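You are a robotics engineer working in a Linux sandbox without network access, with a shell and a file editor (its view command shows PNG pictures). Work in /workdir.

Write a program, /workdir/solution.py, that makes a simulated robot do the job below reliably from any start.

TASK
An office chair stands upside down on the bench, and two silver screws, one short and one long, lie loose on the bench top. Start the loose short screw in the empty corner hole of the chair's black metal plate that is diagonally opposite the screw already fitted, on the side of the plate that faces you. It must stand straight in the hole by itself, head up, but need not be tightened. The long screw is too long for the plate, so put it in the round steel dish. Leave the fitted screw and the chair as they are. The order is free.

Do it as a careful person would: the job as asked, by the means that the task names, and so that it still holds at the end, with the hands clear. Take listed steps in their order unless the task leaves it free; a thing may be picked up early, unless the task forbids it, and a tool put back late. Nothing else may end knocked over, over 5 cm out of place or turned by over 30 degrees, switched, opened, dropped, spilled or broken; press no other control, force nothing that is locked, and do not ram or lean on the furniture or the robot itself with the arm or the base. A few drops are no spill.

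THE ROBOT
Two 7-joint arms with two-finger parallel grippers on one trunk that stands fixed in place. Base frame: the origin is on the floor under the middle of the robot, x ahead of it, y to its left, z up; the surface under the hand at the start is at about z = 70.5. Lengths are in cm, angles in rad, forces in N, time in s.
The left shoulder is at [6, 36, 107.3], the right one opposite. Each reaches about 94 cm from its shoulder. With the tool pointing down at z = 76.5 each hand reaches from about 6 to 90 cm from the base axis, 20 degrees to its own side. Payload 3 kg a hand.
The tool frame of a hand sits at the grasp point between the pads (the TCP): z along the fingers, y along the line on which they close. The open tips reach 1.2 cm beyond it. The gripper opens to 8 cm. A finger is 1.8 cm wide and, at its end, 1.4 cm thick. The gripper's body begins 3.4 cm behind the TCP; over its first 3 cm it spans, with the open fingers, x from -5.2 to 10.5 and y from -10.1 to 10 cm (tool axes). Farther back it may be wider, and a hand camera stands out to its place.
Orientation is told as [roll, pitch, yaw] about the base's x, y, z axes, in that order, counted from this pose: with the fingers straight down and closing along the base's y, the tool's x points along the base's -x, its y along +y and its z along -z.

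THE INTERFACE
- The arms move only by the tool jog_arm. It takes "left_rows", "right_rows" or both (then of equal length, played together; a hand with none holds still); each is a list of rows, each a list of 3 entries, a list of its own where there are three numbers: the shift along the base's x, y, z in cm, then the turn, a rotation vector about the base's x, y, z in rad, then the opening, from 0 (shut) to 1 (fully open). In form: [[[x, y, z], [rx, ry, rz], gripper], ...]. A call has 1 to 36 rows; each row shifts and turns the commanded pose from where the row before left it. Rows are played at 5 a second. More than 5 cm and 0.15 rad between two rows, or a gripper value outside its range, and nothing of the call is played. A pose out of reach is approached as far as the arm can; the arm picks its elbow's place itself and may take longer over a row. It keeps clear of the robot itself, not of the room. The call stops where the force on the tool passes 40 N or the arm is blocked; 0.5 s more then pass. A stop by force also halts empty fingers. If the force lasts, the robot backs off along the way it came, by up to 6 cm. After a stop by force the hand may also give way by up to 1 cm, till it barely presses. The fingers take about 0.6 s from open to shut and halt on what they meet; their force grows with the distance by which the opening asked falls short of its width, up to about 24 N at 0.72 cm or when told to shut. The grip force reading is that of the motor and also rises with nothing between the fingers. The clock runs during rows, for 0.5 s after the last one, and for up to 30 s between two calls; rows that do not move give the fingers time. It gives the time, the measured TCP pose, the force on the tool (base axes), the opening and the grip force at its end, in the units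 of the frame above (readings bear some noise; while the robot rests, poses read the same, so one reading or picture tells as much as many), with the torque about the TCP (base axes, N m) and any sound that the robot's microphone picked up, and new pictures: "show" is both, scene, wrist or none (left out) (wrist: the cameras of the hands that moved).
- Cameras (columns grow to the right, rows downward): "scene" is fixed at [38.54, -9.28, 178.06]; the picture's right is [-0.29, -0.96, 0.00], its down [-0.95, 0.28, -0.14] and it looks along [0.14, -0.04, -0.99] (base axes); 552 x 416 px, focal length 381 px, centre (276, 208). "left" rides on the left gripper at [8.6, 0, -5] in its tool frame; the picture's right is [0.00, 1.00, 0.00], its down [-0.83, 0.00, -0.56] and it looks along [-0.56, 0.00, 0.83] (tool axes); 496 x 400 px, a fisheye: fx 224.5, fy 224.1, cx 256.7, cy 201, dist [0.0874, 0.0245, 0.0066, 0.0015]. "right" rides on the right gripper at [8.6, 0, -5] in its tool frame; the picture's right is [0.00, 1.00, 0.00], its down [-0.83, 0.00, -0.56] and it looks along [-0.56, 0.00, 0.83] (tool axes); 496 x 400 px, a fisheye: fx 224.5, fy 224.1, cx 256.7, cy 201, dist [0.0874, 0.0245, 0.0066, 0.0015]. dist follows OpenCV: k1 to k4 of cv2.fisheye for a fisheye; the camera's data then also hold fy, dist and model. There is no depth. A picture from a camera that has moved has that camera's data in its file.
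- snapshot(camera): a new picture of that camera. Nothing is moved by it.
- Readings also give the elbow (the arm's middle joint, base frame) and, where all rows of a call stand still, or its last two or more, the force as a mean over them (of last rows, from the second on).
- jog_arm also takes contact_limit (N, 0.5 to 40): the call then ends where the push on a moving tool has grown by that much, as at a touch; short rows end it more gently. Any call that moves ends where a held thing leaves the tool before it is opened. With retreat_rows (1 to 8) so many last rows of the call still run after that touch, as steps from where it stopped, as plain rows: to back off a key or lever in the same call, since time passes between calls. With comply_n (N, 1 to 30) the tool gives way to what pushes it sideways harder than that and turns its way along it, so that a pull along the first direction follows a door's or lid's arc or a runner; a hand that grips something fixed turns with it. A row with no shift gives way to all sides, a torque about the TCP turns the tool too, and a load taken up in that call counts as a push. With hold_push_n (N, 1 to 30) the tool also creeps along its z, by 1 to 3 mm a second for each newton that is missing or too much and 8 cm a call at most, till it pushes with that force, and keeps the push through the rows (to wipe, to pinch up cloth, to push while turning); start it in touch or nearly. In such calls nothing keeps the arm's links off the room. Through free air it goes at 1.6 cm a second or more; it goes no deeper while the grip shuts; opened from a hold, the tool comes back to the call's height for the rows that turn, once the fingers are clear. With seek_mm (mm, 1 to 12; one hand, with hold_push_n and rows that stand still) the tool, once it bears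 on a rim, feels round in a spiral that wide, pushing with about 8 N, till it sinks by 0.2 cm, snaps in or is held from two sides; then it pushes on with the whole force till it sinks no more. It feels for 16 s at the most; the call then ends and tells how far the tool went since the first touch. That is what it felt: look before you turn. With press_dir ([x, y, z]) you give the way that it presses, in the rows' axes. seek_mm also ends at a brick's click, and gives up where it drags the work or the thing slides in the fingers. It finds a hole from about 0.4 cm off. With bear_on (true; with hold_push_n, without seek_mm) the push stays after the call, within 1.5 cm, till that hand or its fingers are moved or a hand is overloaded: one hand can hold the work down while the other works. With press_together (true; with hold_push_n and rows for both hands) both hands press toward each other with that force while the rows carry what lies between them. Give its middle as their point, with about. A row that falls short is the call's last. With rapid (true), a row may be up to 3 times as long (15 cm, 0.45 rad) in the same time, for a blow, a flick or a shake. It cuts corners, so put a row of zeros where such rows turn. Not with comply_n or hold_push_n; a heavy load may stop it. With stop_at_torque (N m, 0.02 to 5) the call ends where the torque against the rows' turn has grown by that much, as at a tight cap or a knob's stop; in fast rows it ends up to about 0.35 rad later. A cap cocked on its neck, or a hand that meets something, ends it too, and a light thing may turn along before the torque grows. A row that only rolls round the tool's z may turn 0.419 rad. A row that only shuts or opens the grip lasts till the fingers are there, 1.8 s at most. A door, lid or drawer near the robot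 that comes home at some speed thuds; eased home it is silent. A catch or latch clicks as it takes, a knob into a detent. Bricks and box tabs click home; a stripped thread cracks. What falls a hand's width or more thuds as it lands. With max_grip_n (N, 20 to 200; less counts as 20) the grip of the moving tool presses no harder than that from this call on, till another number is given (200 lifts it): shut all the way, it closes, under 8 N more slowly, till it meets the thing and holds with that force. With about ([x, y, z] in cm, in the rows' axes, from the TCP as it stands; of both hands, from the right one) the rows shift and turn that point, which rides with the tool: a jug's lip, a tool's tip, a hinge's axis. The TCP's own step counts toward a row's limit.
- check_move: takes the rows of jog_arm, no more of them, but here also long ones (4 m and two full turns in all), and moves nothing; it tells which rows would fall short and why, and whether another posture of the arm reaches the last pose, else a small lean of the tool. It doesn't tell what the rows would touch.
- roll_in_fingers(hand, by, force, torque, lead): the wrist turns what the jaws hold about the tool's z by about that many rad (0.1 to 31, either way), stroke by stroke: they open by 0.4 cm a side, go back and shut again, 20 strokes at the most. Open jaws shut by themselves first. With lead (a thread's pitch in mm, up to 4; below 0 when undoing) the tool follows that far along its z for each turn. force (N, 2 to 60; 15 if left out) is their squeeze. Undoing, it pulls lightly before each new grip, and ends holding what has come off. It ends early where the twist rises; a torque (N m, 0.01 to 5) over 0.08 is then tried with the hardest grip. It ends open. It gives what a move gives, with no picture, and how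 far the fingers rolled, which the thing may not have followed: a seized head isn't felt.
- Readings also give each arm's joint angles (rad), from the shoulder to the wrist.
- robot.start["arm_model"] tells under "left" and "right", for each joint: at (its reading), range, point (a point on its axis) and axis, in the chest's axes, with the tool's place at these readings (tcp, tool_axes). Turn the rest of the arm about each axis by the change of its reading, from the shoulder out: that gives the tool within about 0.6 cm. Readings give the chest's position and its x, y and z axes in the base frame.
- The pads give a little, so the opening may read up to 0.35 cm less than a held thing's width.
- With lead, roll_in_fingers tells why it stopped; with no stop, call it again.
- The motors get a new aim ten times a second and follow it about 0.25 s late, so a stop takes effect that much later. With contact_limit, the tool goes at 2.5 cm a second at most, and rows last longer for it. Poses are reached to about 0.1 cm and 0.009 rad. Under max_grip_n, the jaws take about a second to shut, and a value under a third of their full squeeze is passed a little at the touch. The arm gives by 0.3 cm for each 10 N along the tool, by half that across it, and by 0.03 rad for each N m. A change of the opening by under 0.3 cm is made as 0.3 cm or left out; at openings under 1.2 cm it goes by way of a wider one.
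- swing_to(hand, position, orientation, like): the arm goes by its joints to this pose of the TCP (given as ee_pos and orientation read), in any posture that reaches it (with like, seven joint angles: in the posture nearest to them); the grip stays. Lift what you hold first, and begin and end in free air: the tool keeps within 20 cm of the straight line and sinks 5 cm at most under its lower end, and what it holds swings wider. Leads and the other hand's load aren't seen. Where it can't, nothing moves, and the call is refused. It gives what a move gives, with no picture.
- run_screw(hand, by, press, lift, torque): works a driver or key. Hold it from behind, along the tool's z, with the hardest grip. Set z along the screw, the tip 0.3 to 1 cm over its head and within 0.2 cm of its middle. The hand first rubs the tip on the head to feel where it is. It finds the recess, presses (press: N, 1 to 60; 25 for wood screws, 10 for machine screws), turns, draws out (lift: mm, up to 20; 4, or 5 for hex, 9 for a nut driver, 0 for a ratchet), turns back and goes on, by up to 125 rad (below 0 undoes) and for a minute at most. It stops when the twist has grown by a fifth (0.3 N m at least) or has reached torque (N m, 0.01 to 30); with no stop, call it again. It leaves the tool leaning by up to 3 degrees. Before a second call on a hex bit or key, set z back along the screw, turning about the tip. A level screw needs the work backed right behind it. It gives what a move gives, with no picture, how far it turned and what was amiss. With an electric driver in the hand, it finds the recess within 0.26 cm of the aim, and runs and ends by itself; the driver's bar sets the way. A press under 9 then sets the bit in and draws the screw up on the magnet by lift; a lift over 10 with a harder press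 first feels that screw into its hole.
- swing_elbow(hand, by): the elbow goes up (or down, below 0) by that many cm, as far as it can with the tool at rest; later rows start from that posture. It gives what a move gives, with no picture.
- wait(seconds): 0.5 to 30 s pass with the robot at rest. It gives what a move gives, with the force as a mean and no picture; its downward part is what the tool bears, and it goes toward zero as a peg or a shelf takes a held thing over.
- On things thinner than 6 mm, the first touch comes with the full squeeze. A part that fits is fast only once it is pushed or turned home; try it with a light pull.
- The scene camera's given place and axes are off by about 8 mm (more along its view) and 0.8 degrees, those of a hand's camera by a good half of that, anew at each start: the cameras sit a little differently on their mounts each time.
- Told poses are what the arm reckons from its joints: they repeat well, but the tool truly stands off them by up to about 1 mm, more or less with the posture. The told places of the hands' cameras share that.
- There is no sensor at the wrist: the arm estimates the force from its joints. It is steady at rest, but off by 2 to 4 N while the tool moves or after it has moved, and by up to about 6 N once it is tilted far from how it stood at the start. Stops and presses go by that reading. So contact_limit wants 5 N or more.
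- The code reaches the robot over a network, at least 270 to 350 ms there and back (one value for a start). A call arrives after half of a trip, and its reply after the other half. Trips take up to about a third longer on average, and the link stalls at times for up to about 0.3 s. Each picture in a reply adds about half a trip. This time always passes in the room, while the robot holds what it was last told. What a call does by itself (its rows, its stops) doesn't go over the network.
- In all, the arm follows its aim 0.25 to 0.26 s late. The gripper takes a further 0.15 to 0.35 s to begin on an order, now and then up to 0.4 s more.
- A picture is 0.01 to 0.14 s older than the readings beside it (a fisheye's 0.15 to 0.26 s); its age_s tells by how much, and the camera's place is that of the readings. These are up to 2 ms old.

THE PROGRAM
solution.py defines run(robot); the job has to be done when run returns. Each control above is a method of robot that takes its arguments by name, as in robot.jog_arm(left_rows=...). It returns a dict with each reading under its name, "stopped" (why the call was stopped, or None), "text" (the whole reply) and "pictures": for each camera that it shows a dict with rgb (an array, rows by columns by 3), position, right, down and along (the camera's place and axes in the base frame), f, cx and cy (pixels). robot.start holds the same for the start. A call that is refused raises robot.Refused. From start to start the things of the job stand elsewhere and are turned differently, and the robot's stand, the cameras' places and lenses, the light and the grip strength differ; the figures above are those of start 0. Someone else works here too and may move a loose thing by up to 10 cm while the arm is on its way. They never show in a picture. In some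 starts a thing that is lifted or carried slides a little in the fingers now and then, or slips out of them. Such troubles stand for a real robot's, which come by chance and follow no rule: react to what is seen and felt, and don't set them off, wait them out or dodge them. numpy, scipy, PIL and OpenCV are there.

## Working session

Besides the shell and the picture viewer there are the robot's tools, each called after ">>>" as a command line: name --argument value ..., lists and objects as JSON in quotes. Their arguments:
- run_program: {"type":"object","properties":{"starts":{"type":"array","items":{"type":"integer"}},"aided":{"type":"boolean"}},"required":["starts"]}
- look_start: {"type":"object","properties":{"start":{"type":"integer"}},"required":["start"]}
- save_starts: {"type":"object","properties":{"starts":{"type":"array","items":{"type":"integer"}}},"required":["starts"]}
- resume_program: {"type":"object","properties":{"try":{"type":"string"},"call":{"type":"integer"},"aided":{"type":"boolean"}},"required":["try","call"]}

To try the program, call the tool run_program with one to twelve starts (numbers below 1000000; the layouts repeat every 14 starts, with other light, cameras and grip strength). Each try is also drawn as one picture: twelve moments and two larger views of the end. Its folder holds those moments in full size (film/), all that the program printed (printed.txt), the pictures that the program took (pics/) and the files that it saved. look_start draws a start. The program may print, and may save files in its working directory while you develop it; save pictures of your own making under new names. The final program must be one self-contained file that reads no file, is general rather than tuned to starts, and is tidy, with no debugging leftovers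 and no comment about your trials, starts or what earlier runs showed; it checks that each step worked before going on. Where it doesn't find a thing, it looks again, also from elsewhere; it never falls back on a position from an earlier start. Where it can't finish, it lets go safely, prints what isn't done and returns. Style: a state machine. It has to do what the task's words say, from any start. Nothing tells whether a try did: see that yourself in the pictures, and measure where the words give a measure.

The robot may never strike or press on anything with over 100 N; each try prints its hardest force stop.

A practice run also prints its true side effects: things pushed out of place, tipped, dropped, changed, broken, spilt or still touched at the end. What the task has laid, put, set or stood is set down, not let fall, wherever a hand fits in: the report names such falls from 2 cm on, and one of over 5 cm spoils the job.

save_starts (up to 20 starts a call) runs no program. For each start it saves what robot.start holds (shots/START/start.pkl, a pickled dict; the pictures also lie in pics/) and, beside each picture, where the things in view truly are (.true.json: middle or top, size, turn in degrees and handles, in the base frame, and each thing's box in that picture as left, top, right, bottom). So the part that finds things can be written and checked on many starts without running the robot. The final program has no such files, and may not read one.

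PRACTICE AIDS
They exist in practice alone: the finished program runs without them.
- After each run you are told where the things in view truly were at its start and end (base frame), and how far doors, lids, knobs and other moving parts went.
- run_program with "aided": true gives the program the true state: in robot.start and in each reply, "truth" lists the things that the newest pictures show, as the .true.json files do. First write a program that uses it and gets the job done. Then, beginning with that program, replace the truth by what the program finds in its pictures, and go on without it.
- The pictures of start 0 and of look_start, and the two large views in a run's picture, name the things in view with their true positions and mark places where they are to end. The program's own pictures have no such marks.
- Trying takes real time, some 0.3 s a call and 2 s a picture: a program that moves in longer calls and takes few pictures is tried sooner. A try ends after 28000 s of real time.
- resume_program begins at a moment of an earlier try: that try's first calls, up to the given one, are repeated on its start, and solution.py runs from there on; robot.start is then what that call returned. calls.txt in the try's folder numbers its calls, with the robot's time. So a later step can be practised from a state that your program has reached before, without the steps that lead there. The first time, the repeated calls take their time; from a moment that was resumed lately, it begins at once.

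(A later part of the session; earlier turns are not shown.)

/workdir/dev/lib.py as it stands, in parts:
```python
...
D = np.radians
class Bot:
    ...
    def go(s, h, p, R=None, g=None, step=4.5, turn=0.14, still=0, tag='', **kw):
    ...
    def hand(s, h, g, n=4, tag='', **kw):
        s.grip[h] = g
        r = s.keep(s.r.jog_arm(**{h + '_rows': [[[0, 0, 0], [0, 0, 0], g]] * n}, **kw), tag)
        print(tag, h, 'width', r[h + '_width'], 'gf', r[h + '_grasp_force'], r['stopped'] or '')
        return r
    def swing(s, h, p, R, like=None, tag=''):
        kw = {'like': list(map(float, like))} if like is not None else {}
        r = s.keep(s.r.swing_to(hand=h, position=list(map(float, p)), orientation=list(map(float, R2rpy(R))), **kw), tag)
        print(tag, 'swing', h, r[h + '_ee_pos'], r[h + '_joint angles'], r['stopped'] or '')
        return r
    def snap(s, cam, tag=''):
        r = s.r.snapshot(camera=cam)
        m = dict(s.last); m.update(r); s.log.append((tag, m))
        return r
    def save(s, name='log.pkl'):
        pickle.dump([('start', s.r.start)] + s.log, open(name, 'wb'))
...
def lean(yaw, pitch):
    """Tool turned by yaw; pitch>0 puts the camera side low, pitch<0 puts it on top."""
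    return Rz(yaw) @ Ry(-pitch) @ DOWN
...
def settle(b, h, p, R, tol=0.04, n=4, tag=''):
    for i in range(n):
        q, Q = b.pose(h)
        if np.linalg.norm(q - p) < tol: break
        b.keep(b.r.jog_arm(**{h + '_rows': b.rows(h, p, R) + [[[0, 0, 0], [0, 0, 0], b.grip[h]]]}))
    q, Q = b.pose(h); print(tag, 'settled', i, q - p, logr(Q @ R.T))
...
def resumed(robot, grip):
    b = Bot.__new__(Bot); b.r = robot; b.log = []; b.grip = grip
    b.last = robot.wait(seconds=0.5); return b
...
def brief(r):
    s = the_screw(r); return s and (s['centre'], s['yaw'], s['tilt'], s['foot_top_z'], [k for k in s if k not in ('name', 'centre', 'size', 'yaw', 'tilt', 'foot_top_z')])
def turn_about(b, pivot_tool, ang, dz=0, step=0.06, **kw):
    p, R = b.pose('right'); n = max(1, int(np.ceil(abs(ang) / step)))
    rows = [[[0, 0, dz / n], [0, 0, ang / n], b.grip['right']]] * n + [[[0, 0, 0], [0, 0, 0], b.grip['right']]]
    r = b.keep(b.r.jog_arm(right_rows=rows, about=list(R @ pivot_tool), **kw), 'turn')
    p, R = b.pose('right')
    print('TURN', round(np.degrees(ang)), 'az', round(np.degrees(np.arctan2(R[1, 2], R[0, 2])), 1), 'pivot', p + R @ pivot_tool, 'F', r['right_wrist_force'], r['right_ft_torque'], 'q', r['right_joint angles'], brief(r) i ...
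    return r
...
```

>>> run_program --starts '[2]' --aided true

```text
start 2: the program ran to its end; ended at 65 s after 38 calls; force stops 0; side effects: tension knob is still touched; picture: runs/013_start2/film.png
truly, at the start (base frame, cm): short screw middle [48.9, -6.4, 71.0], turned -90.0 degrees; near right plate hole top [80.4, -8.9, 78.0], turned -90.0 degrees; long screw middle [48.5, 7.6, 71.0], turned -90.0 degrees; screw dish middle [35.4, -20.5, 71.8], turned 140.0 degrees; castor middle [58.0, -1.4, 116.7], turned -90.0 degrees; stubby screwdriver middle [52.7, -45.9, 72.1], turned 87.0 degrees; gas lift middle [87.9, 2.5, 106.1], slid to -0.0 (shut -10.0, open 0.0); five-star base middle [87.9, 2.5, 112.1], turned to -0.0 degrees (shut 0.0, open 360.0)
truly, at the end (base frame, cm): short screw middle [80.4, -8.8, 79.3], turned -179.0 degrees; near right plate hole top [80.4, -8.9, 78.0], turned -90.0 degrees; long screw middle [48.5, 7.6, 71.0], turned -90.0 degrees; screw dish middle [43.5, -23.6, 71.8], turned 141.0 degrees; tension knob middle [89.5, -4.8, 85.2], turned to 360.0 degrees (shut 0.0, open 1440.0); tilt housing middle [88.1, 1.8, 84.0], turned to -0.0 degrees (shut 0.0, open 12.0); tilt mechanism middle [87.8, 3.1, 80.3], turned -78.0 degrees; chair seat middle [89.4, 4.2, 74.5], turned -90.0 degrees; height lever middle [96.9, 6.9, 84.5], turned to -0.0 degrees (shut 0.0, open 12.0); gas lift middle [87.9, 2.5, 106.1], slid to -0.0 (shut -10.0, open 0.0); red screwdriver middle [83.8, 19.0, 80.0], turned -175.0 degrees; five-star base middle [87.9, 2.5, 112.0], turned to -0.0 degrees (shut 0.0, open 360.0); castor middle [58.0, -1.4, 116.7], turned -90.0 degrees
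truly, parts that move: gas lift slides from -100 (shut) to 0 (open) mm: -0 at the start, -0 to -0 on the way, -0 at the end; five-star base turns from 0 (shut) to 360 (open) degrees: -0 at the start, -0 to -0 on the way, -0 at the end; tension knob turns from 0 (shut) to 1440 (open) degrees: 360 at the start, 360 to 360 on the way, 360 at the end; tilt housing turns from 0 (shut) to 12 (open) degrees: -0 at the start, -0 to -0 on the way, -0 at the end; height lever turns from 0 (shut) to 12 (open) degrees: -0 at the start, -0 to -0 on the way, -0 at the end
 
 settled 3 [-0.072  0.018  0.036] [ 0.001 -0.001  0.   ]
 right at [79.71 -9.14 80.78] err [0.08 0.06 0.1 ] rerr 0.003 F [-2.3, 0.4, 0.9] w 1.15 q [0.084, 1.052, 0.25, 1.237, -2.484, 0.024, -0.899] stopped in row 12 (right hand): the force on the tool changed by as much as was asked; the commanded pose now lies on the row's line, as far along as the tool got
PECK [0, 0] tip [ 0.084  0.055 -0.503] ([80.5, -8.8, 79.3], -178.0, 1, [78.0, 80.6], [])
INSERTED [-0.625  0.005  1.597] [-0.782  0.021  0.623] [80.514 -8.825 77.997]
 right width 2.85 gf 0.1 
([80.5, -8.8, 79.3], -178.0, 1, [78.0, 80.6], [])
 right at [78.71 -9.75 83.28] err [ 0.   -0.12  0.  ] rerr 0.002 F [-2.1, 1.6, -1.6] w 2.85 q [0.059, 0.965, 0.265, 1.333, -2.499, 0.031, -0.878] 
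UP 35 right at [80.5  -8.77 82.42] err [-0.01  0.05  0.02] rerr 0.003 F [-0.8, 0.8, 0.4] w 2.85 q [-0.162, 1.075, 0.592, 1.428, -1.29, 0.319, -2.332] 
UP 20 right at [80.55 -8.81 82.38] err [ 0.04  0.01 -0.02] rerr 0.004 F [-1.1, 0.4, 0.7] w 2.85 q [-0.182, 1.136, 0.745, 1.314, -1.007, 0.682, -2.651] 
UP 10 right at [80.48 -8.85 82.45] err [-0.03 -0.03  0.05] rerr 0.005 F [-0.8, 1.2, 0.8] w 2.85 q [-0.126, 1.19, 0.78, 1.147, -0.887, 0.937, -2.779] 
UP 5 right at [80.73 -8.84 82.92] err [ 0.22 -0.02  0.52] rerr 0.032 F [0.7, 1.3, 1.9] w 2.85 q [-0.084, 1.218, 0.784, 1.045, -0.846, 1.044, -2.829] stopped in row 2 (right hand): the force on the tool changed by as much as was asked; the commanded pose now lies on the row's line, as far along as the tool got
([80.5, -8.8, 79.3], -178.0, 1, [78.0, 80.6], []) time: 64.0
left_ee_pos: [39.98, 40.04, 92.0]
left_orientation: [0.0, 0.0, 0.0]
left_wrist_force: [-1.1, -0.4, -0.8]
left_ft_torque: [-0.05, -0.01, 0.05]
left_width: 8.0
left_grasp_force: 0.0
left_joint angles: [0.133, -0.358, -0.29, 2.889, -0.178, 0.604, 0.005]
left_elbow: [2.71, 38.8, 139.7]
right_ee_pos: [80.73, -8.84, 82.92]
right_orientation: [-0.002, 0.119, -2.791]
right_wrist_force: [0.7, 1.3, 1.9]
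right_ft_torque: [-0.02, -0.08, -0.03]
right_width: 2.85
right_grasp_force: 0.0
right_joint angles: [-0.084, 1.218, 0.784, 1.045, -0.846, 1.044, -2.829]
right_elbow: [38.09, -32.9, 112.71]
right joints allow a turn about the tool's z of: [5.236, -0.873]
chest position: [-0.0, -0.01, 107.31]
chest axes: [[1.0, 0.0, 0.0], [0.0, 1.0, 0.0001], [0.0, -0.0001, 1.0]]
stopped in row 2 (right hand): the force on the tool changed by as much as was asked; the commanded pose now lies on the row's line, as far along as the tool got
```

```bash
cd /workdir; d=$(ls -d runs/* | tail -1); grep -aE "^PECK|^vernier|^INS|^UP|^\(" $d/printed.txt | cut -c1-260; tail -12 $d/calls.txt
```

```text
vernier centre [-0.625  0.005  1.597] [0.043 0.023 0.029] axis [-0.782  0.021  0.623] theta 51.41909414248115 side 1.2037761016021944 res [ 0.103 -1.1   -1.622 -1.428  0.868 -0.635 -2.031 -1.624]
PECK [0, 0] tip [ 0.084  0.055 -0.503] ([80.5, -8.8, 79.3], -178.0, 1, [78.0, 80.6], [])
INSERTED [-0.625  0.005  1.597] [-0.782  0.021  0.623] [80.514 -8.825 77.997]
([80.5, -8.8, 79.3], -178.0, 1, [78.0, 80.6], [])
UP 35 right at [80.5  -8.77 82.42] err [-0.01  0.05  0.02] rerr 0.003 F [-0.8, 0.8, 0.4] w 2.85 q [-0.162, 1.075, 0.592, 1.428, -1.29, 0.319, -2.332] 
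UP 20 right at [80.55 -8.81 82.38] err [ 0.04  0.01 -0.02] rerr 0.004 F [-1.1, 0.4, 0.7] w 2.85 q [-0.182, 1.136, 0.745, 1.314, -1.007, 0.682, -2.651] 
UP 10 right at [80.48 -8.85 82.45] err [-0.03 -0.03  0.05] rerr 0.005 F [-0.8, 1.2, 0.8] w 2.85 q [-0.126, 1.19, 0.78, 1.147, -0.887, 0.937, -2.779] 
UP 5 right at [80.73 -8.84 82.92] err [ 0.22 -0.02  0.52] rerr 0.032 F [0.7, 1.3, 1.9] w 2.85 q [-0.084, 1.218, 0.784, 1.045, -0.846, 1.044, -2.829] stopped in row 2 (right hand): the force on the tool changed by as much as was asked; the commanded pose now li
([80.5, -8.8, 79.3], -178.0, 1, [78.0, 80.6], []) time: 64.0
27 47.4 s jog_arm
28 48.6 s jog_arm
29 49.8 s jog_arm
30 53.0 s jog_arm
31 55.6 s jog_arm
32 57.1 s jog_arm
33 59.7 s jog_arm
34 61.1 s jog_arm
35 62.5 s jog_arm
36 64.0 s jog_arm
37 64.3 s snapshot
38 64.8 s snapshot
```

```bash
cd /workdir/dev; cat > exp13.py <<'EOF'
def run(robot):
    b = resumed(robot, {'left': 1, 'right': 0.35})
    H = np.array([80.5, -8.83, 78.0])
    try:
        b.go('right', H + [-20, -10, 8], lean(D(200), D(-30)))
        b.go('right', [48, -22, 86], lean(D(180), D(-10)))
        b.go('right', [48, -22, 86], lean(D(90), D(0)))
        b.go('right', [48, -22, 86], lean(D(20), D(15)))
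        b.go('right', H + [-8, -3, 5], lean(D(20), D(15)), contact_limit=10, tag='UP')
        b.go('right', H + [0, 0, 4.2], lean(D(20), D(15)), contact_limit=10, tag='UP')
        b.go('right', H + [0, 0, 2.9], lean(D(20), D(15)), contact_limit=10, tag='UP')
        for t in (10, 6, 3, 0):
            r = b.go('right', H + [0, 0, 2.9], lean(D(20), D(t)), contact_limit=8, still=1, tag='UP %d' % t)
            if r['stopped']: break
        print(brief(b.snap('right'))); b.snap('scene')
    finally:
        b.save()
EOF
cat lib.py exp13.py > ../solution.py
```

```text
(no output)
```

>>> resume_program --try "runs/013_start2" --call 32 --aided true

```text
start 2: the program ran to its end; ended at 78 s after 14 calls; force stops 0; side effects: none; picture: runs/014_start2/film.png
truly, at the start (base frame, cm): short screw middle [48.9, -6.4, 71.0], turned -90.0 degrees; near right plate hole top [80.4, -8.9, 78.0], turned -90.0 degrees; long screw middle [48.5, 7.6, 71.0], turned -90.0 degrees; screw dish middle [35.4, -20.5, 71.8], turned 140.0 degrees; castor middle [58.0, -1.4, 116.7], turned -90.0 degrees; stubby screwdriver middle [52.7, -45.9, 72.1], turned 87.0 degrees; gas lift middle [87.9, 2.5, 106.1], slid to -0.0 (shut -10.0, open 0.0); five-star base middle [87.9, 2.5, 112.1], turned to -0.0 degrees (shut 0.0, open 360.0)
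truly, at the end (base frame, cm): short screw middle [80.5, -8.8, 79.3], turned -178.0 degrees; near right plate hole top [80.4, -8.9, 78.0], turned -90.0 degrees; long screw middle [48.5, 7.6, 71.0], turned -90.0 degrees; screw dish middle [43.5, -23.6, 71.8], turned 141.0 degrees; stubby screwdriver middle [52.7, -45.9, 72.1], turned 87.0 degrees; tension knob middle [89.5, -4.8, 85.2], turned to 360.0 degrees (shut 0.0, open 1440.0); castor middle [58.0, -1.4, 116.7], turned -90.0 degrees; tilt housing middle [88.1, 1.8, 84.0], turned to -0.0 degrees (shut 0.0, open 12.0); tilt mechanism middle [87.8, 3.1, 80.3], turned -78.0 degrees; chair seat middle [89.4, 4.2, 74.5], turned -90.0 degrees; gas lift middle [87.9, 2.5, 106.1], slid to -0.0 (shut -10.0, open 0.0)
truly, parts that move: gas lift slides from -100 (shut) to 0 (open) mm: -0 at the start, -0 to -0 on the way, -0 at the end; five-star base turns from 0 (shut) to 360 (open) degrees: -0 at the start, -0 to -0 on the way, -0 at the end; tension knob turns from 0 (shut) to 1440 (open) degrees: 360 at the start, 360 to 360 on the way, 360 at the end; tilt housing turns from 0 (shut) to 12 (open) degrees: -0 at the start, -0 to -0 on the way, -0 at the end; height lever turns from 0 (shut) to 12 (open) degrees: -0 at the start, -0 to -0 on the way, -0 at the end
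 right at [ 60.5  -18.7   86.08] err [0.   0.13 0.08] rerr 0.004 F [-0.2, 1.5, -0.4] w 2.85 q [0.307, 0.485, -0.154, 1.983, -2.358, -0.22, -0.89] 
 right at [ 47.99 -22.09  85.97] err [-0.01 -0.09 -0.03] rerr 0.005 F [-0.5, 2.1, 0.8] w 2.85 q [0.977, 0.497, -0.796, 2.145, -2.538, -0.539, -0.23] 
 right at [ 47.95 -22.07  85.79] err [-0.05 -0.07 -0.21] rerr 0.989 F [-0.3, 0.9, 0.1] w 2.85 q [0.752, 0.475, -0.492, 2.059, -2.855, -0.571, 0.672] 
 right at [ 47.92 -22.15  86.  ] err [-0.08 -0.15  0.  ] rerr 0.004 F [-0.2, -0.7, -0.2] w 2.85 q [1.075, 0.478, -0.988, 2.311, -2.1, -0.506, 2.07] 
UP right at [ 51.18 -20.79  85.49] err [-21.32  -8.96   2.49] rerr 0.004 F [-1.8, 0.3, -0.4] w 2.85 q [1.035, 0.588, -0.956, 2.185, -2.053, -0.574, 2.089] 
UP right at [ 51.97 -20.46  85.28] err [-28.53 -11.63   3.08] rerr 0.018 F [-1.3, -0.3, 1.2] w 2.85 q [1.016, 0.6, -0.937, 2.164, -2.033, -0.569, 2.07] 
UP right at [ 52.96 -20.16  85.02] err [-27.54 -11.33   4.12] rerr 0.025 F [-1.0, -0.1, 0.2] w 2.85 q [0.993, 0.625, -0.92, 2.133, -2.014, -0.579, 2.063] 
UP 10 right at [ 53.84 -19.86  84.7 ] err [-26.66 -11.03   3.8 ] rerr 0.119 F [-0.7, 0.4, 1.0] w 2.85 q [0.979, 0.648, -0.908, 2.103, -2.0, -0.583, 2.061] 
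UP 6 right at [ 54.64 -19.53  84.41] err [-25.86 -10.7    3.51] rerr 0.196 F [-0.7, 0.2, -0.3] w 2.85 q [0.939, 0.653, -0.866, 2.072, -2.011, -0.574, 2.077] 
UP 3 right at [ 55.06 -19.44  84.22] err [-25.44 -10.61   3.32] rerr 0.25 F [-1.0, 1.3, 0.9] w 2.85 q [0.932, 0.667, -0.86, 2.058, -2.005, -0.576, 2.073] 
UP 0 right at [ 55.38 -19.27  84.1 ] err [-25.12 -10.44   3.2 ] rerr 0.302 F [-0.3, -0.5, 0.3] w 2.85 q [0.93, 0.679, -0.859, 2.042, -2.004, -0.583, 2.079] 
([80.5, -8.8, 79.3], -178.0, 1, [78.0, 80.6], [])
```

```bash
cd /workdir/dev; cat > exp13.py <<'EOF'
def run(robot):
    b = resumed(robot, {'left': 1, 'right': 0.35})
    H = np.array([80.5, -8.83, 78.0])
    try:
        b.go('right', H + [-20, -10, 8], lean(D(200), D(-30)))
        b.swing('right', [55, -22, 88], lean(D(20), D(5)), like=[0.3, 0.3, 0, 2.3, 0, 0.5, 0])
        b.go('right', H + [-8, -3, 5], lean(D(20), D(15)), contact_limit=10, tag='UP')
        b.go('right', H + [0, 0, 4.2], lean(D(20), D(15)), contact_limit=10, tag='UP')
        b.go('right', H + [0, 0, 2.9], lean(D(20), D(15)), contact_limit=10, tag='UP')
        for t in (10, 6, 3, 0):
            r = b.go('right', H + [0, 0, 2.9], lean(D(20), D(t)), contact_limit=8, still=1, tag='UP %d' % t)
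            if r['stopped']: break
        print(brief(b.snap('right'))); b.snap('scene')
    finally:
        b.save()
EOF
cat lib.py exp13.py > ../solution.py
```

```text
(no output)
```

>>> resume_program --try "runs/013_start2" --call 32 --aided true

```text
start 2: the program ran to its end; ended at 85 s after 12 calls; force stops 0; side effects: none; picture: runs/015_start2/film.png
truly, at the start (base frame, cm): short screw middle [48.9, -6.4, 71.0], turned -90.0 degrees; near right plate hole top [80.4, -8.9, 78.0], turned -90.0 degrees; long screw middle [48.5, 7.6, 71.0], turned -90.0 degrees; screw dish middle [35.4, -20.5, 71.8], turned 140.0 degrees; castor middle [58.0, -1.4, 116.7], turned -90.0 degrees; stubby screwdriver middle [52.7, -45.9, 72.1], turned 87.0 degrees; gas lift middle [87.9, 2.5, 106.1], slid to -0.0 (shut -10.0, open 0.0); five-star base middle [87.9, 2.5, 112.1], turned to -0.0 degrees (shut 0.0, open 360.0)
truly, at the end (base frame, cm): short screw middle [80.5, -8.8, 79.3], turned -178.0 degrees; near right plate hole top [80.4, -8.9, 78.0], turned -90.0 degrees; long screw middle [48.5, 7.6, 71.0], turned -90.0 degrees; screw dish middle [43.5, -23.6, 71.8], turned 141.0 degrees; tension knob middle [89.5, -4.8, 85.2], turned to 360.0 degrees (shut 0.0, open 1440.0); tilt housing middle [88.1, 1.8, 84.0], turned to -0.0 degrees (shut 0.0, open 12.0); tilt mechanism middle [87.8, 3.1, 80.3], turned -78.0 degrees; chair seat middle [89.4, 4.2, 74.5], turned -90.0 degrees; height lever middle [96.9, 6.9, 84.5], turned to -0.0 degrees (shut 0.0, open 12.0); gas lift middle [87.9, 2.5, 106.1], slid to -0.0 (shut -10.0, open 0.0); red screwdriver middle [83.8, 19.0, 80.0], turned -175.0 degrees; five-star base middle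 [87.9, 2.5, 112.0], turned to -0.0 degrees (shut 0.0, open 360.0); castor middle [58.0, -1.4, 116.7], turned -90.0 degrees
truly, parts that move: gas lift slides from -100 (shut) to 0 (open) mm: -0 at the start, -0 to -0 on the way, -0 at the end; five-star base turns from 0 (shut) to 360 (open) degrees: -0 at the start, -0 to -0 on the way, -0 at the end; tension knob turns from 0 (shut) to 1440 (open) degrees: 360 at the start, 360 to 360 on the way, 360 at the end; tilt housing turns from 0 (shut) to 12 (open) degrees: -0 at the start, -0 to -0 on the way, -0 at the end; height lever turns from 0 (shut) to 12 (open) degrees: -0 at the start, -0 to -0 on the way, -0 at the end
 right at [ 60.5  -18.7   86.08] err [0.   0.13 0.08] rerr 0.004 F [-0.2, 1.5, -0.4] w 2.85 q [0.307, 0.485, -0.154, 1.983, -2.358, -0.22, -0.89] 
 swing right [54.93, -22.02, 88.0] [0.368, 0.185, -0.087, 2.431, 0.049, 0.44, -0.106] 
UP right at [ 72.59 -11.8   83.01] err [0.09 0.03 0.01] rerr 0.004 F [-0.9, -0.5, 0.3] w 2.85 q [0.415, 0.71, -0.068, 1.766, 0.099, 0.408, -0.066] 
UP right at [80.37 -8.85 82.17] err [-0.13 -0.02 -0.03] rerr 0.003 F [-1.3, 1.2, 0.6] w 2.85 q [0.398, 0.969, -0.065, 1.307, 0.089, 0.606, -0.047] 
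UP right at [80.55 -8.8  80.86] err [ 0.05  0.03 -0.04] rerr 0.003 F [-1.3, 0.0, 0.2] w 2.85 q [0.396, 1.0, -0.063, 1.286, 0.091, 0.595, -0.047] 
UP 10 right at [80.52 -8.82 80.95] err [0.02 0.01 0.05] rerr 0.007 F [0.1, -0.4, -0.3] w 2.85 q [0.4, 1.037, -0.072, 1.183, 0.079, 0.745, -0.035] 
UP 6 right at [80.52 -8.82 80.89] err [ 0.02  0.01 -0.01] rerr 0.003 F [-0.9, 0.6, -0.5] w 2.85 q [0.391, 1.089, -0.068, 1.063, 0.075, 0.89, -0.033] 
UP 3 right at [80.53 -8.85 80.93] err [ 0.03 -0.02  0.03] rerr 0.006 F [-0.6, 1.6, 0.1] w 2.85 q [0.386, 1.138, -0.066, 0.955, 0.073, 1.004, -0.03] 
UP 0 right at [80.43 -8.86 80.84] err [-0.07 -0.03 -0.06] rerr 0.005 F [-0.7, 0.2, 0.2] w 2.85 q [0.384, 1.196, -0.07, 0.838, 0.07, 1.112, -0.017] 
([80.5, -8.8, 79.3], -178.0, 1, [78.0, 80.6], [])
```

```bash
cd /workdir/dev; tail -2 ../runs/015_start2/calls.txt; cat > exp14.py <<'EOF'
def run(robot):
    b = resumed(robot, {'left': 1, 'right': 0.35})
    H = np.array([80.5, -8.83, 78.0]); g = np.array([0, 0, 0.6])
    try:
        for k in range(8):
            R = lean(D(24 + 45), 0); p = H + [0, 0, 2.85]
            b.go('right', p, R, contact_limit=10); settle(b, 'right', p, R)
            print('shut', brief(b.hand('right', 0, 5, show='wrist')), b.last['right_wrist_force'])
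            turn_about(b, g, D(-0.1), hold_push_n=6)
            r = turn_about(b, g, D(-90), step=0.14, show='wrist', hold_push_n=6)
            print('open', brief(b.hand('right', 0.3, 5, show='wrist')))
    finally:
        b.save()
EOF
cat lib.py exp14.py > ../solution.py
```

```text
43 84.6 s snapshot
44 85.1 s snapshot
```

>>> resume_program --try "runs/015_start2" --call 44 --aided true

```text
start 2: the program ran to its end; ended at 227 s after 70 calls; force stops 0; side effects: none; picture: runs/016_start2/film.png
truly, at the start (base frame, cm): short screw middle [48.9, -6.4, 71.0], turned -90.0 degrees; near right plate hole top [80.4, -8.9, 78.0], turned -90.0 degrees; long screw middle [48.5, 7.6, 71.0], turned -90.0 degrees; screw dish middle [35.4, -20.5, 71.8], turned 140.0 degrees; castor middle [58.0, -1.4, 116.7], turned -90.0 degrees; stubby screwdriver middle [52.7, -45.9, 72.1], turned 87.0 degrees; gas lift middle [87.9, 2.5, 106.1], slid to -0.0 (shut -10.0, open 0.0); five-star base middle [87.9, 2.5, 112.1], turned to -0.0 degrees (shut 0.0, open 360.0)
truly, at the end (base frame, cm): short screw middle [80.5, -8.9, 79.1], turned -154.0 degrees; near right plate hole top [80.5, -8.9, 78.0], turned -90.0 degrees; long screw middle [48.5, 7.6, 71.0], turned -90.0 degrees; screw dish middle [43.5, -23.6, 71.8], turned 141.0 degrees; tension knob middle [89.5, -4.8, 85.2], turned to 360.0 degrees (shut 0.0, open 1440.0); tilt housing middle [88.1, 1.8, 84.0], turned to -0.0 degrees (shut 0.0, open 12.0); tilt mechanism middle [87.8, 3.1, 80.3], turned -78.0 degrees; chair seat middle [89.4, 4.2, 74.5], turned -90.0 degrees; height lever middle [96.9, 7.0, 84.5], turned to -0.0 degrees (shut 0.0, open 12.0); gas lift middle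 [87.9, 2.5, 106.1], slid to -0.02 (shut -10.0, open 0.0); red screwdriver middle [83.8, 19.0, 80.0], turned -175.0 degrees; five-star base middle [87.9, 2.5, 112.0], turned to -0.0 degrees (shut 0.0, open 360.0); castor middle [58.0, -1.4, 116.7], turned -90.0 degrees
truly, parts that move: gas lift slides from -100 (shut) to 0 (open) mm: -0 at the start, -0.2 to -0 on the way, -0.2 at the end; five-star base turns from 0 (shut) to 360 (open) degrees: -0 at the start, -0 to -0 on the way, -0 at the end; tension knob turns from 0 (shut) to 1440 (open) degrees: 360 at the start, 360 to 360 on the way, 360 at the end; tilt housing turns from 0 (shut) to 12 (open) degrees: -0 at the start, -0 to -0 on the way, -0 at the end; height lever turns from 0 (shut) to 12 (open) degrees: -0 at the start, -0 to -0 on the way, -0 at the end
.194, 0.117, 0.846, -0.12, 1.105, -0.812]  None None
TURN -90 az -20.9 pivot [80.522 -8.961 80.23 ] F [-2.0, 0.3, 5.4] [-0.06, -0.01, 0.05] q [0.398, 1.196, -0.101, 0.84, 0.103, 1.108, 0.679] ([80.5, -8.9, 79.2], 114.0, 0, [77.9, 80.5], []) None None
 right width 2.37 gf 0.0 
open ([80.5, -8.9, 79.2], 114.0, 0, [77.9, 80.5], [])
 right at [80.49 -8.74 80.51] err [-0.01  0.09 -0.34] rerr 0.003 F [-0.6, 1.1, 0.4] w 2.37 q [0.291, 1.208, 0.124, 0.827, -0.133, 1.112, -0.81] 
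 settled 3 [ 0.02 -0.07  0.02] [-0.002  0.001 -0.003]
 right width 1.17 gf 26.6 
shut ([80.5, -8.9, 79.2], 114.0, 1, [77.9, 80.5], []) [-2.5, 0.5, 0.2]
TURN 0 az 158.8 pivot [80.556 -8.828 80.23 ] F [-4.7, -0.5, 6.3] [-0.01, -0.01, 0.02] q [0.29, 1.215, 0.127, 0.805, -0.127, 1.133, -0.812]  None None
TURN -90 az 47.3 pivot [80.612 -8.998 80.2  ] F [-2.9, -1.6, 6.3] [0.03, 0.04, 0.1] q [0.389, 1.199, -0.087, 0.836, 0.094, 1.107, 0.679] ([80.5, -8.9, 79.1], 24.0, 1, [77.8, 80.5], []) None None
 right width 2.37 gf 0.1 
open ([80.5, -8.9, 79.1], 24.0, 0, [77.9, 80.4], [])
 right at [80.39 -8.72 80.44] err [-0.11  0.11 -0.41] rerr 0.0 F [0.1, 0.8, 0.0] w 2.37 q [0.286, 1.206, 0.134, 0.834, -0.141, 1.108, -0.808] 
 settled 3 [-0.01 -0.02  0.03] [ 0.     0.    -0.003]
 right width 1.14 gf 27.3 
shut ([80.5, -8.9, 79.1], 24.0, 0, [77.9, 80.4], []) [-0.6, 1.0, 0.7]
TURN 0 az -21.2 pivot [80.511 -8.84  80.3  ] F [-4.3, -0.2, 6.6] [-0.02, -0.05, 0.01] q [0.284, 1.201, 0.134, 0.831, -0.14, 1.115, -0.805]  None None
TURN -90 az -111.3 pivot [80.599 -8.953 80.27 ] F [-3.0, -2.5, 6.7] [-0.12, 0.2, -0.05] q [0.389, 1.208, -0.086, 0.815, 0.084, 1.124, 0.695] ([80.5, -8.9, 79.1], -66.0, 1, [77.8, 80.4], []) None None
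 right width 2.43 gf 0.0 
open ([80.5, -8.9, 79.1], -66.0, 0, [77.8, 80.4], [])
 right at [80.4  -8.69 80.5 ] err [-0.1   0.14 -0.35] rerr 0.01 F [0.1, 0.4, 0.7] w 2.43 q [0.281, 1.21, 0.145, 0.826, -0.145, 1.119, -0.813] 
 settled 3 [-0.06  0.03  0.  ] [ 0.001  0.003 -0.003]
 right width 1.14 gf 27.1 
shut ([80.4, -8.9, 79.1], -65.0, 1, [77.8, 80.4], []) [0.9, 0.5, -0.3]
TURN 0 az 125.1 pivot [80.479 -8.808 80.26 ] F [-2.9, -0.8, 5.9] [0.05, -0.04, -0.09] q [0.281, 1.206, 0.141, 0.822, -0.143, 1.122, -0.806]  None None
TURN -90 az 23.7 pivot [80.565 -8.958 80.23 ] F [1.2, -1.7, 5.0] [0.02, 0.23, -0.02] q [0.386, 1.185, -0.079, 0.86, 0.082, 1.089, 0.691] ([80.5, -8.9, 79.1], -154.0, 0, [77.8, 80.4], []) None None
 right width 2.43 gf 0.0 
open ([80.5, -8.9, 79.1], -154.0, 0, [77.8, 80.4], [])
```

```bash
cd /workdir; grep -aE "^shut|^open|TURN -" $(ls -d runs/* | tail -1)/printed.txt | sed 's/ q \[[^]]*\]//' | cut -c1-200
```

```text
shut ([80.5, -8.8, 79.3], -179.0, 1, [78.0, 80.6], []) [0.3, -0.5, -0.1]
TURN -90 az -4.9 pivot [80.554 -8.93  80.17 ] F [-4.4, -3.3, 5.6] [0.06, 0.05, 0.09] ([80.5, -8.9, 79.3], 90.0, 1, [78.0, 80.6], []) None None
open ([80.4, -8.9, 79.3], 90.0, 0, [78.0, 80.6], [])
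shut ([80.5, -8.9, 79.3], 91.0, 1, [78.0, 80.6], []) [-2.2, 0.7, 0.5]
TURN -90 az -21.1 pivot [80.643 -8.991 80.14 ] F [1.0, -2.1, 4.4] [-0.09, 0.09, -0.01] ([80.4, -8.9, 79.2], 24.0, 1, [78.0, 80.5], []) None None
open ([80.5, -8.9, 79.2], 25.0, 0, [78.0, 80.5], [])
shut ([80.5, -8.9, 79.2], 25.0, 0, [78.0, 80.5], []) [-1.2, 0.8, -0.1]
TURN -90 az 0.8 pivot [80.533 -8.95  80.25 ] F [-1.6, -1.7, 6.5] [-0.1, 0.0, -0.01] ([80.5, -8.9, 79.2], -66.0, 0, [77.9, 80.5], []) None None
open ([80.5, -8.9, 79.2], -66.0, 0, [77.9, 80.5], [])
shut ([80.5, -8.9, 79.2], -66.0, 1, [77.9, 80.5], []) [-2.1, 1.4, 0.0]
TURN -90 az -66.0 pivot [80.561 -8.962 80.21 ] F [-2.1, -2.3, 6.0] [-0.27, 0.07, -0.03] ([80.5, -8.9, 79.2], -156.0, 1, [77.9, 80.5], []) None None
open ([80.5, -8.9, 79.2], -156.0, 0, [77.9, 80.5], [])
shut ([80.4, -8.9, 79.2], -156.0, 0, [77.9, 80.5], []) [-0.1, 1.0, 0.4]
TURN -90 az -20.9 pivot [80.522 -8.961 80.23 ] F [-2.0, 0.3, 5.4] [-0.06, -0.01, 0.05] ([80.5, -8.9, 79.2], 114.0, 0, [77.9, 80.5], []) None None
open ([80.5, -8.9, 79.2], 114.0, 0, [77.9, 80.5], [])
shut ([80.5, -8.9, 79.2], 114.0, 1, [77.9, 80.5], []) [-2.5, 0.5, 0.2]
TURN -90 az 47.3 pivot [80.612 -8.998 80.2  ] F [-2.9, -1.6, 6.3] [0.03, 0.04, 0.1] ([80.5, -8.9, 79.1], 24.0, 1, [77.8, 80.5], []) None None
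open ([80.5, -8.9, 79.1], 24.0, 0, [77.9, 80.4], [])
shut ([80.5, -8.9, 79.1], 24.0, 0, [77.9, 80.4], []) [-0.6, 1.0, 0.7]
TURN -90 az -111.3 pivot [80.599 -8.953 80.27 ] F [-3.0, -2.5, 6.7] [-0.12, 0.2, -0.05] ([80.5, -8.9, 79.1], -66.0, 1, [77.8, 80.4], []) None None
open ([80.5, -8.9, 79.1], -66.0, 0, [77.8, 80.4], [])
shut ([80.4, -8.9, 79.1], -65.0, 1, [77.8, 80.4], []) [0.9, 0.5, -0.3]
TURN -90 az 23.7 pivot [80.565 -8.958 80.23 ] F [1.2, -1.7, 5.0] [0.02, 0.23, -0.02] ([80.5, -8.9, 79.1], -154.0, 0, [77.8, 80.4], []) None None
open ([80.5, -8.9, 79.1], -154.0, 0, [77.8, 80.4], [])
```

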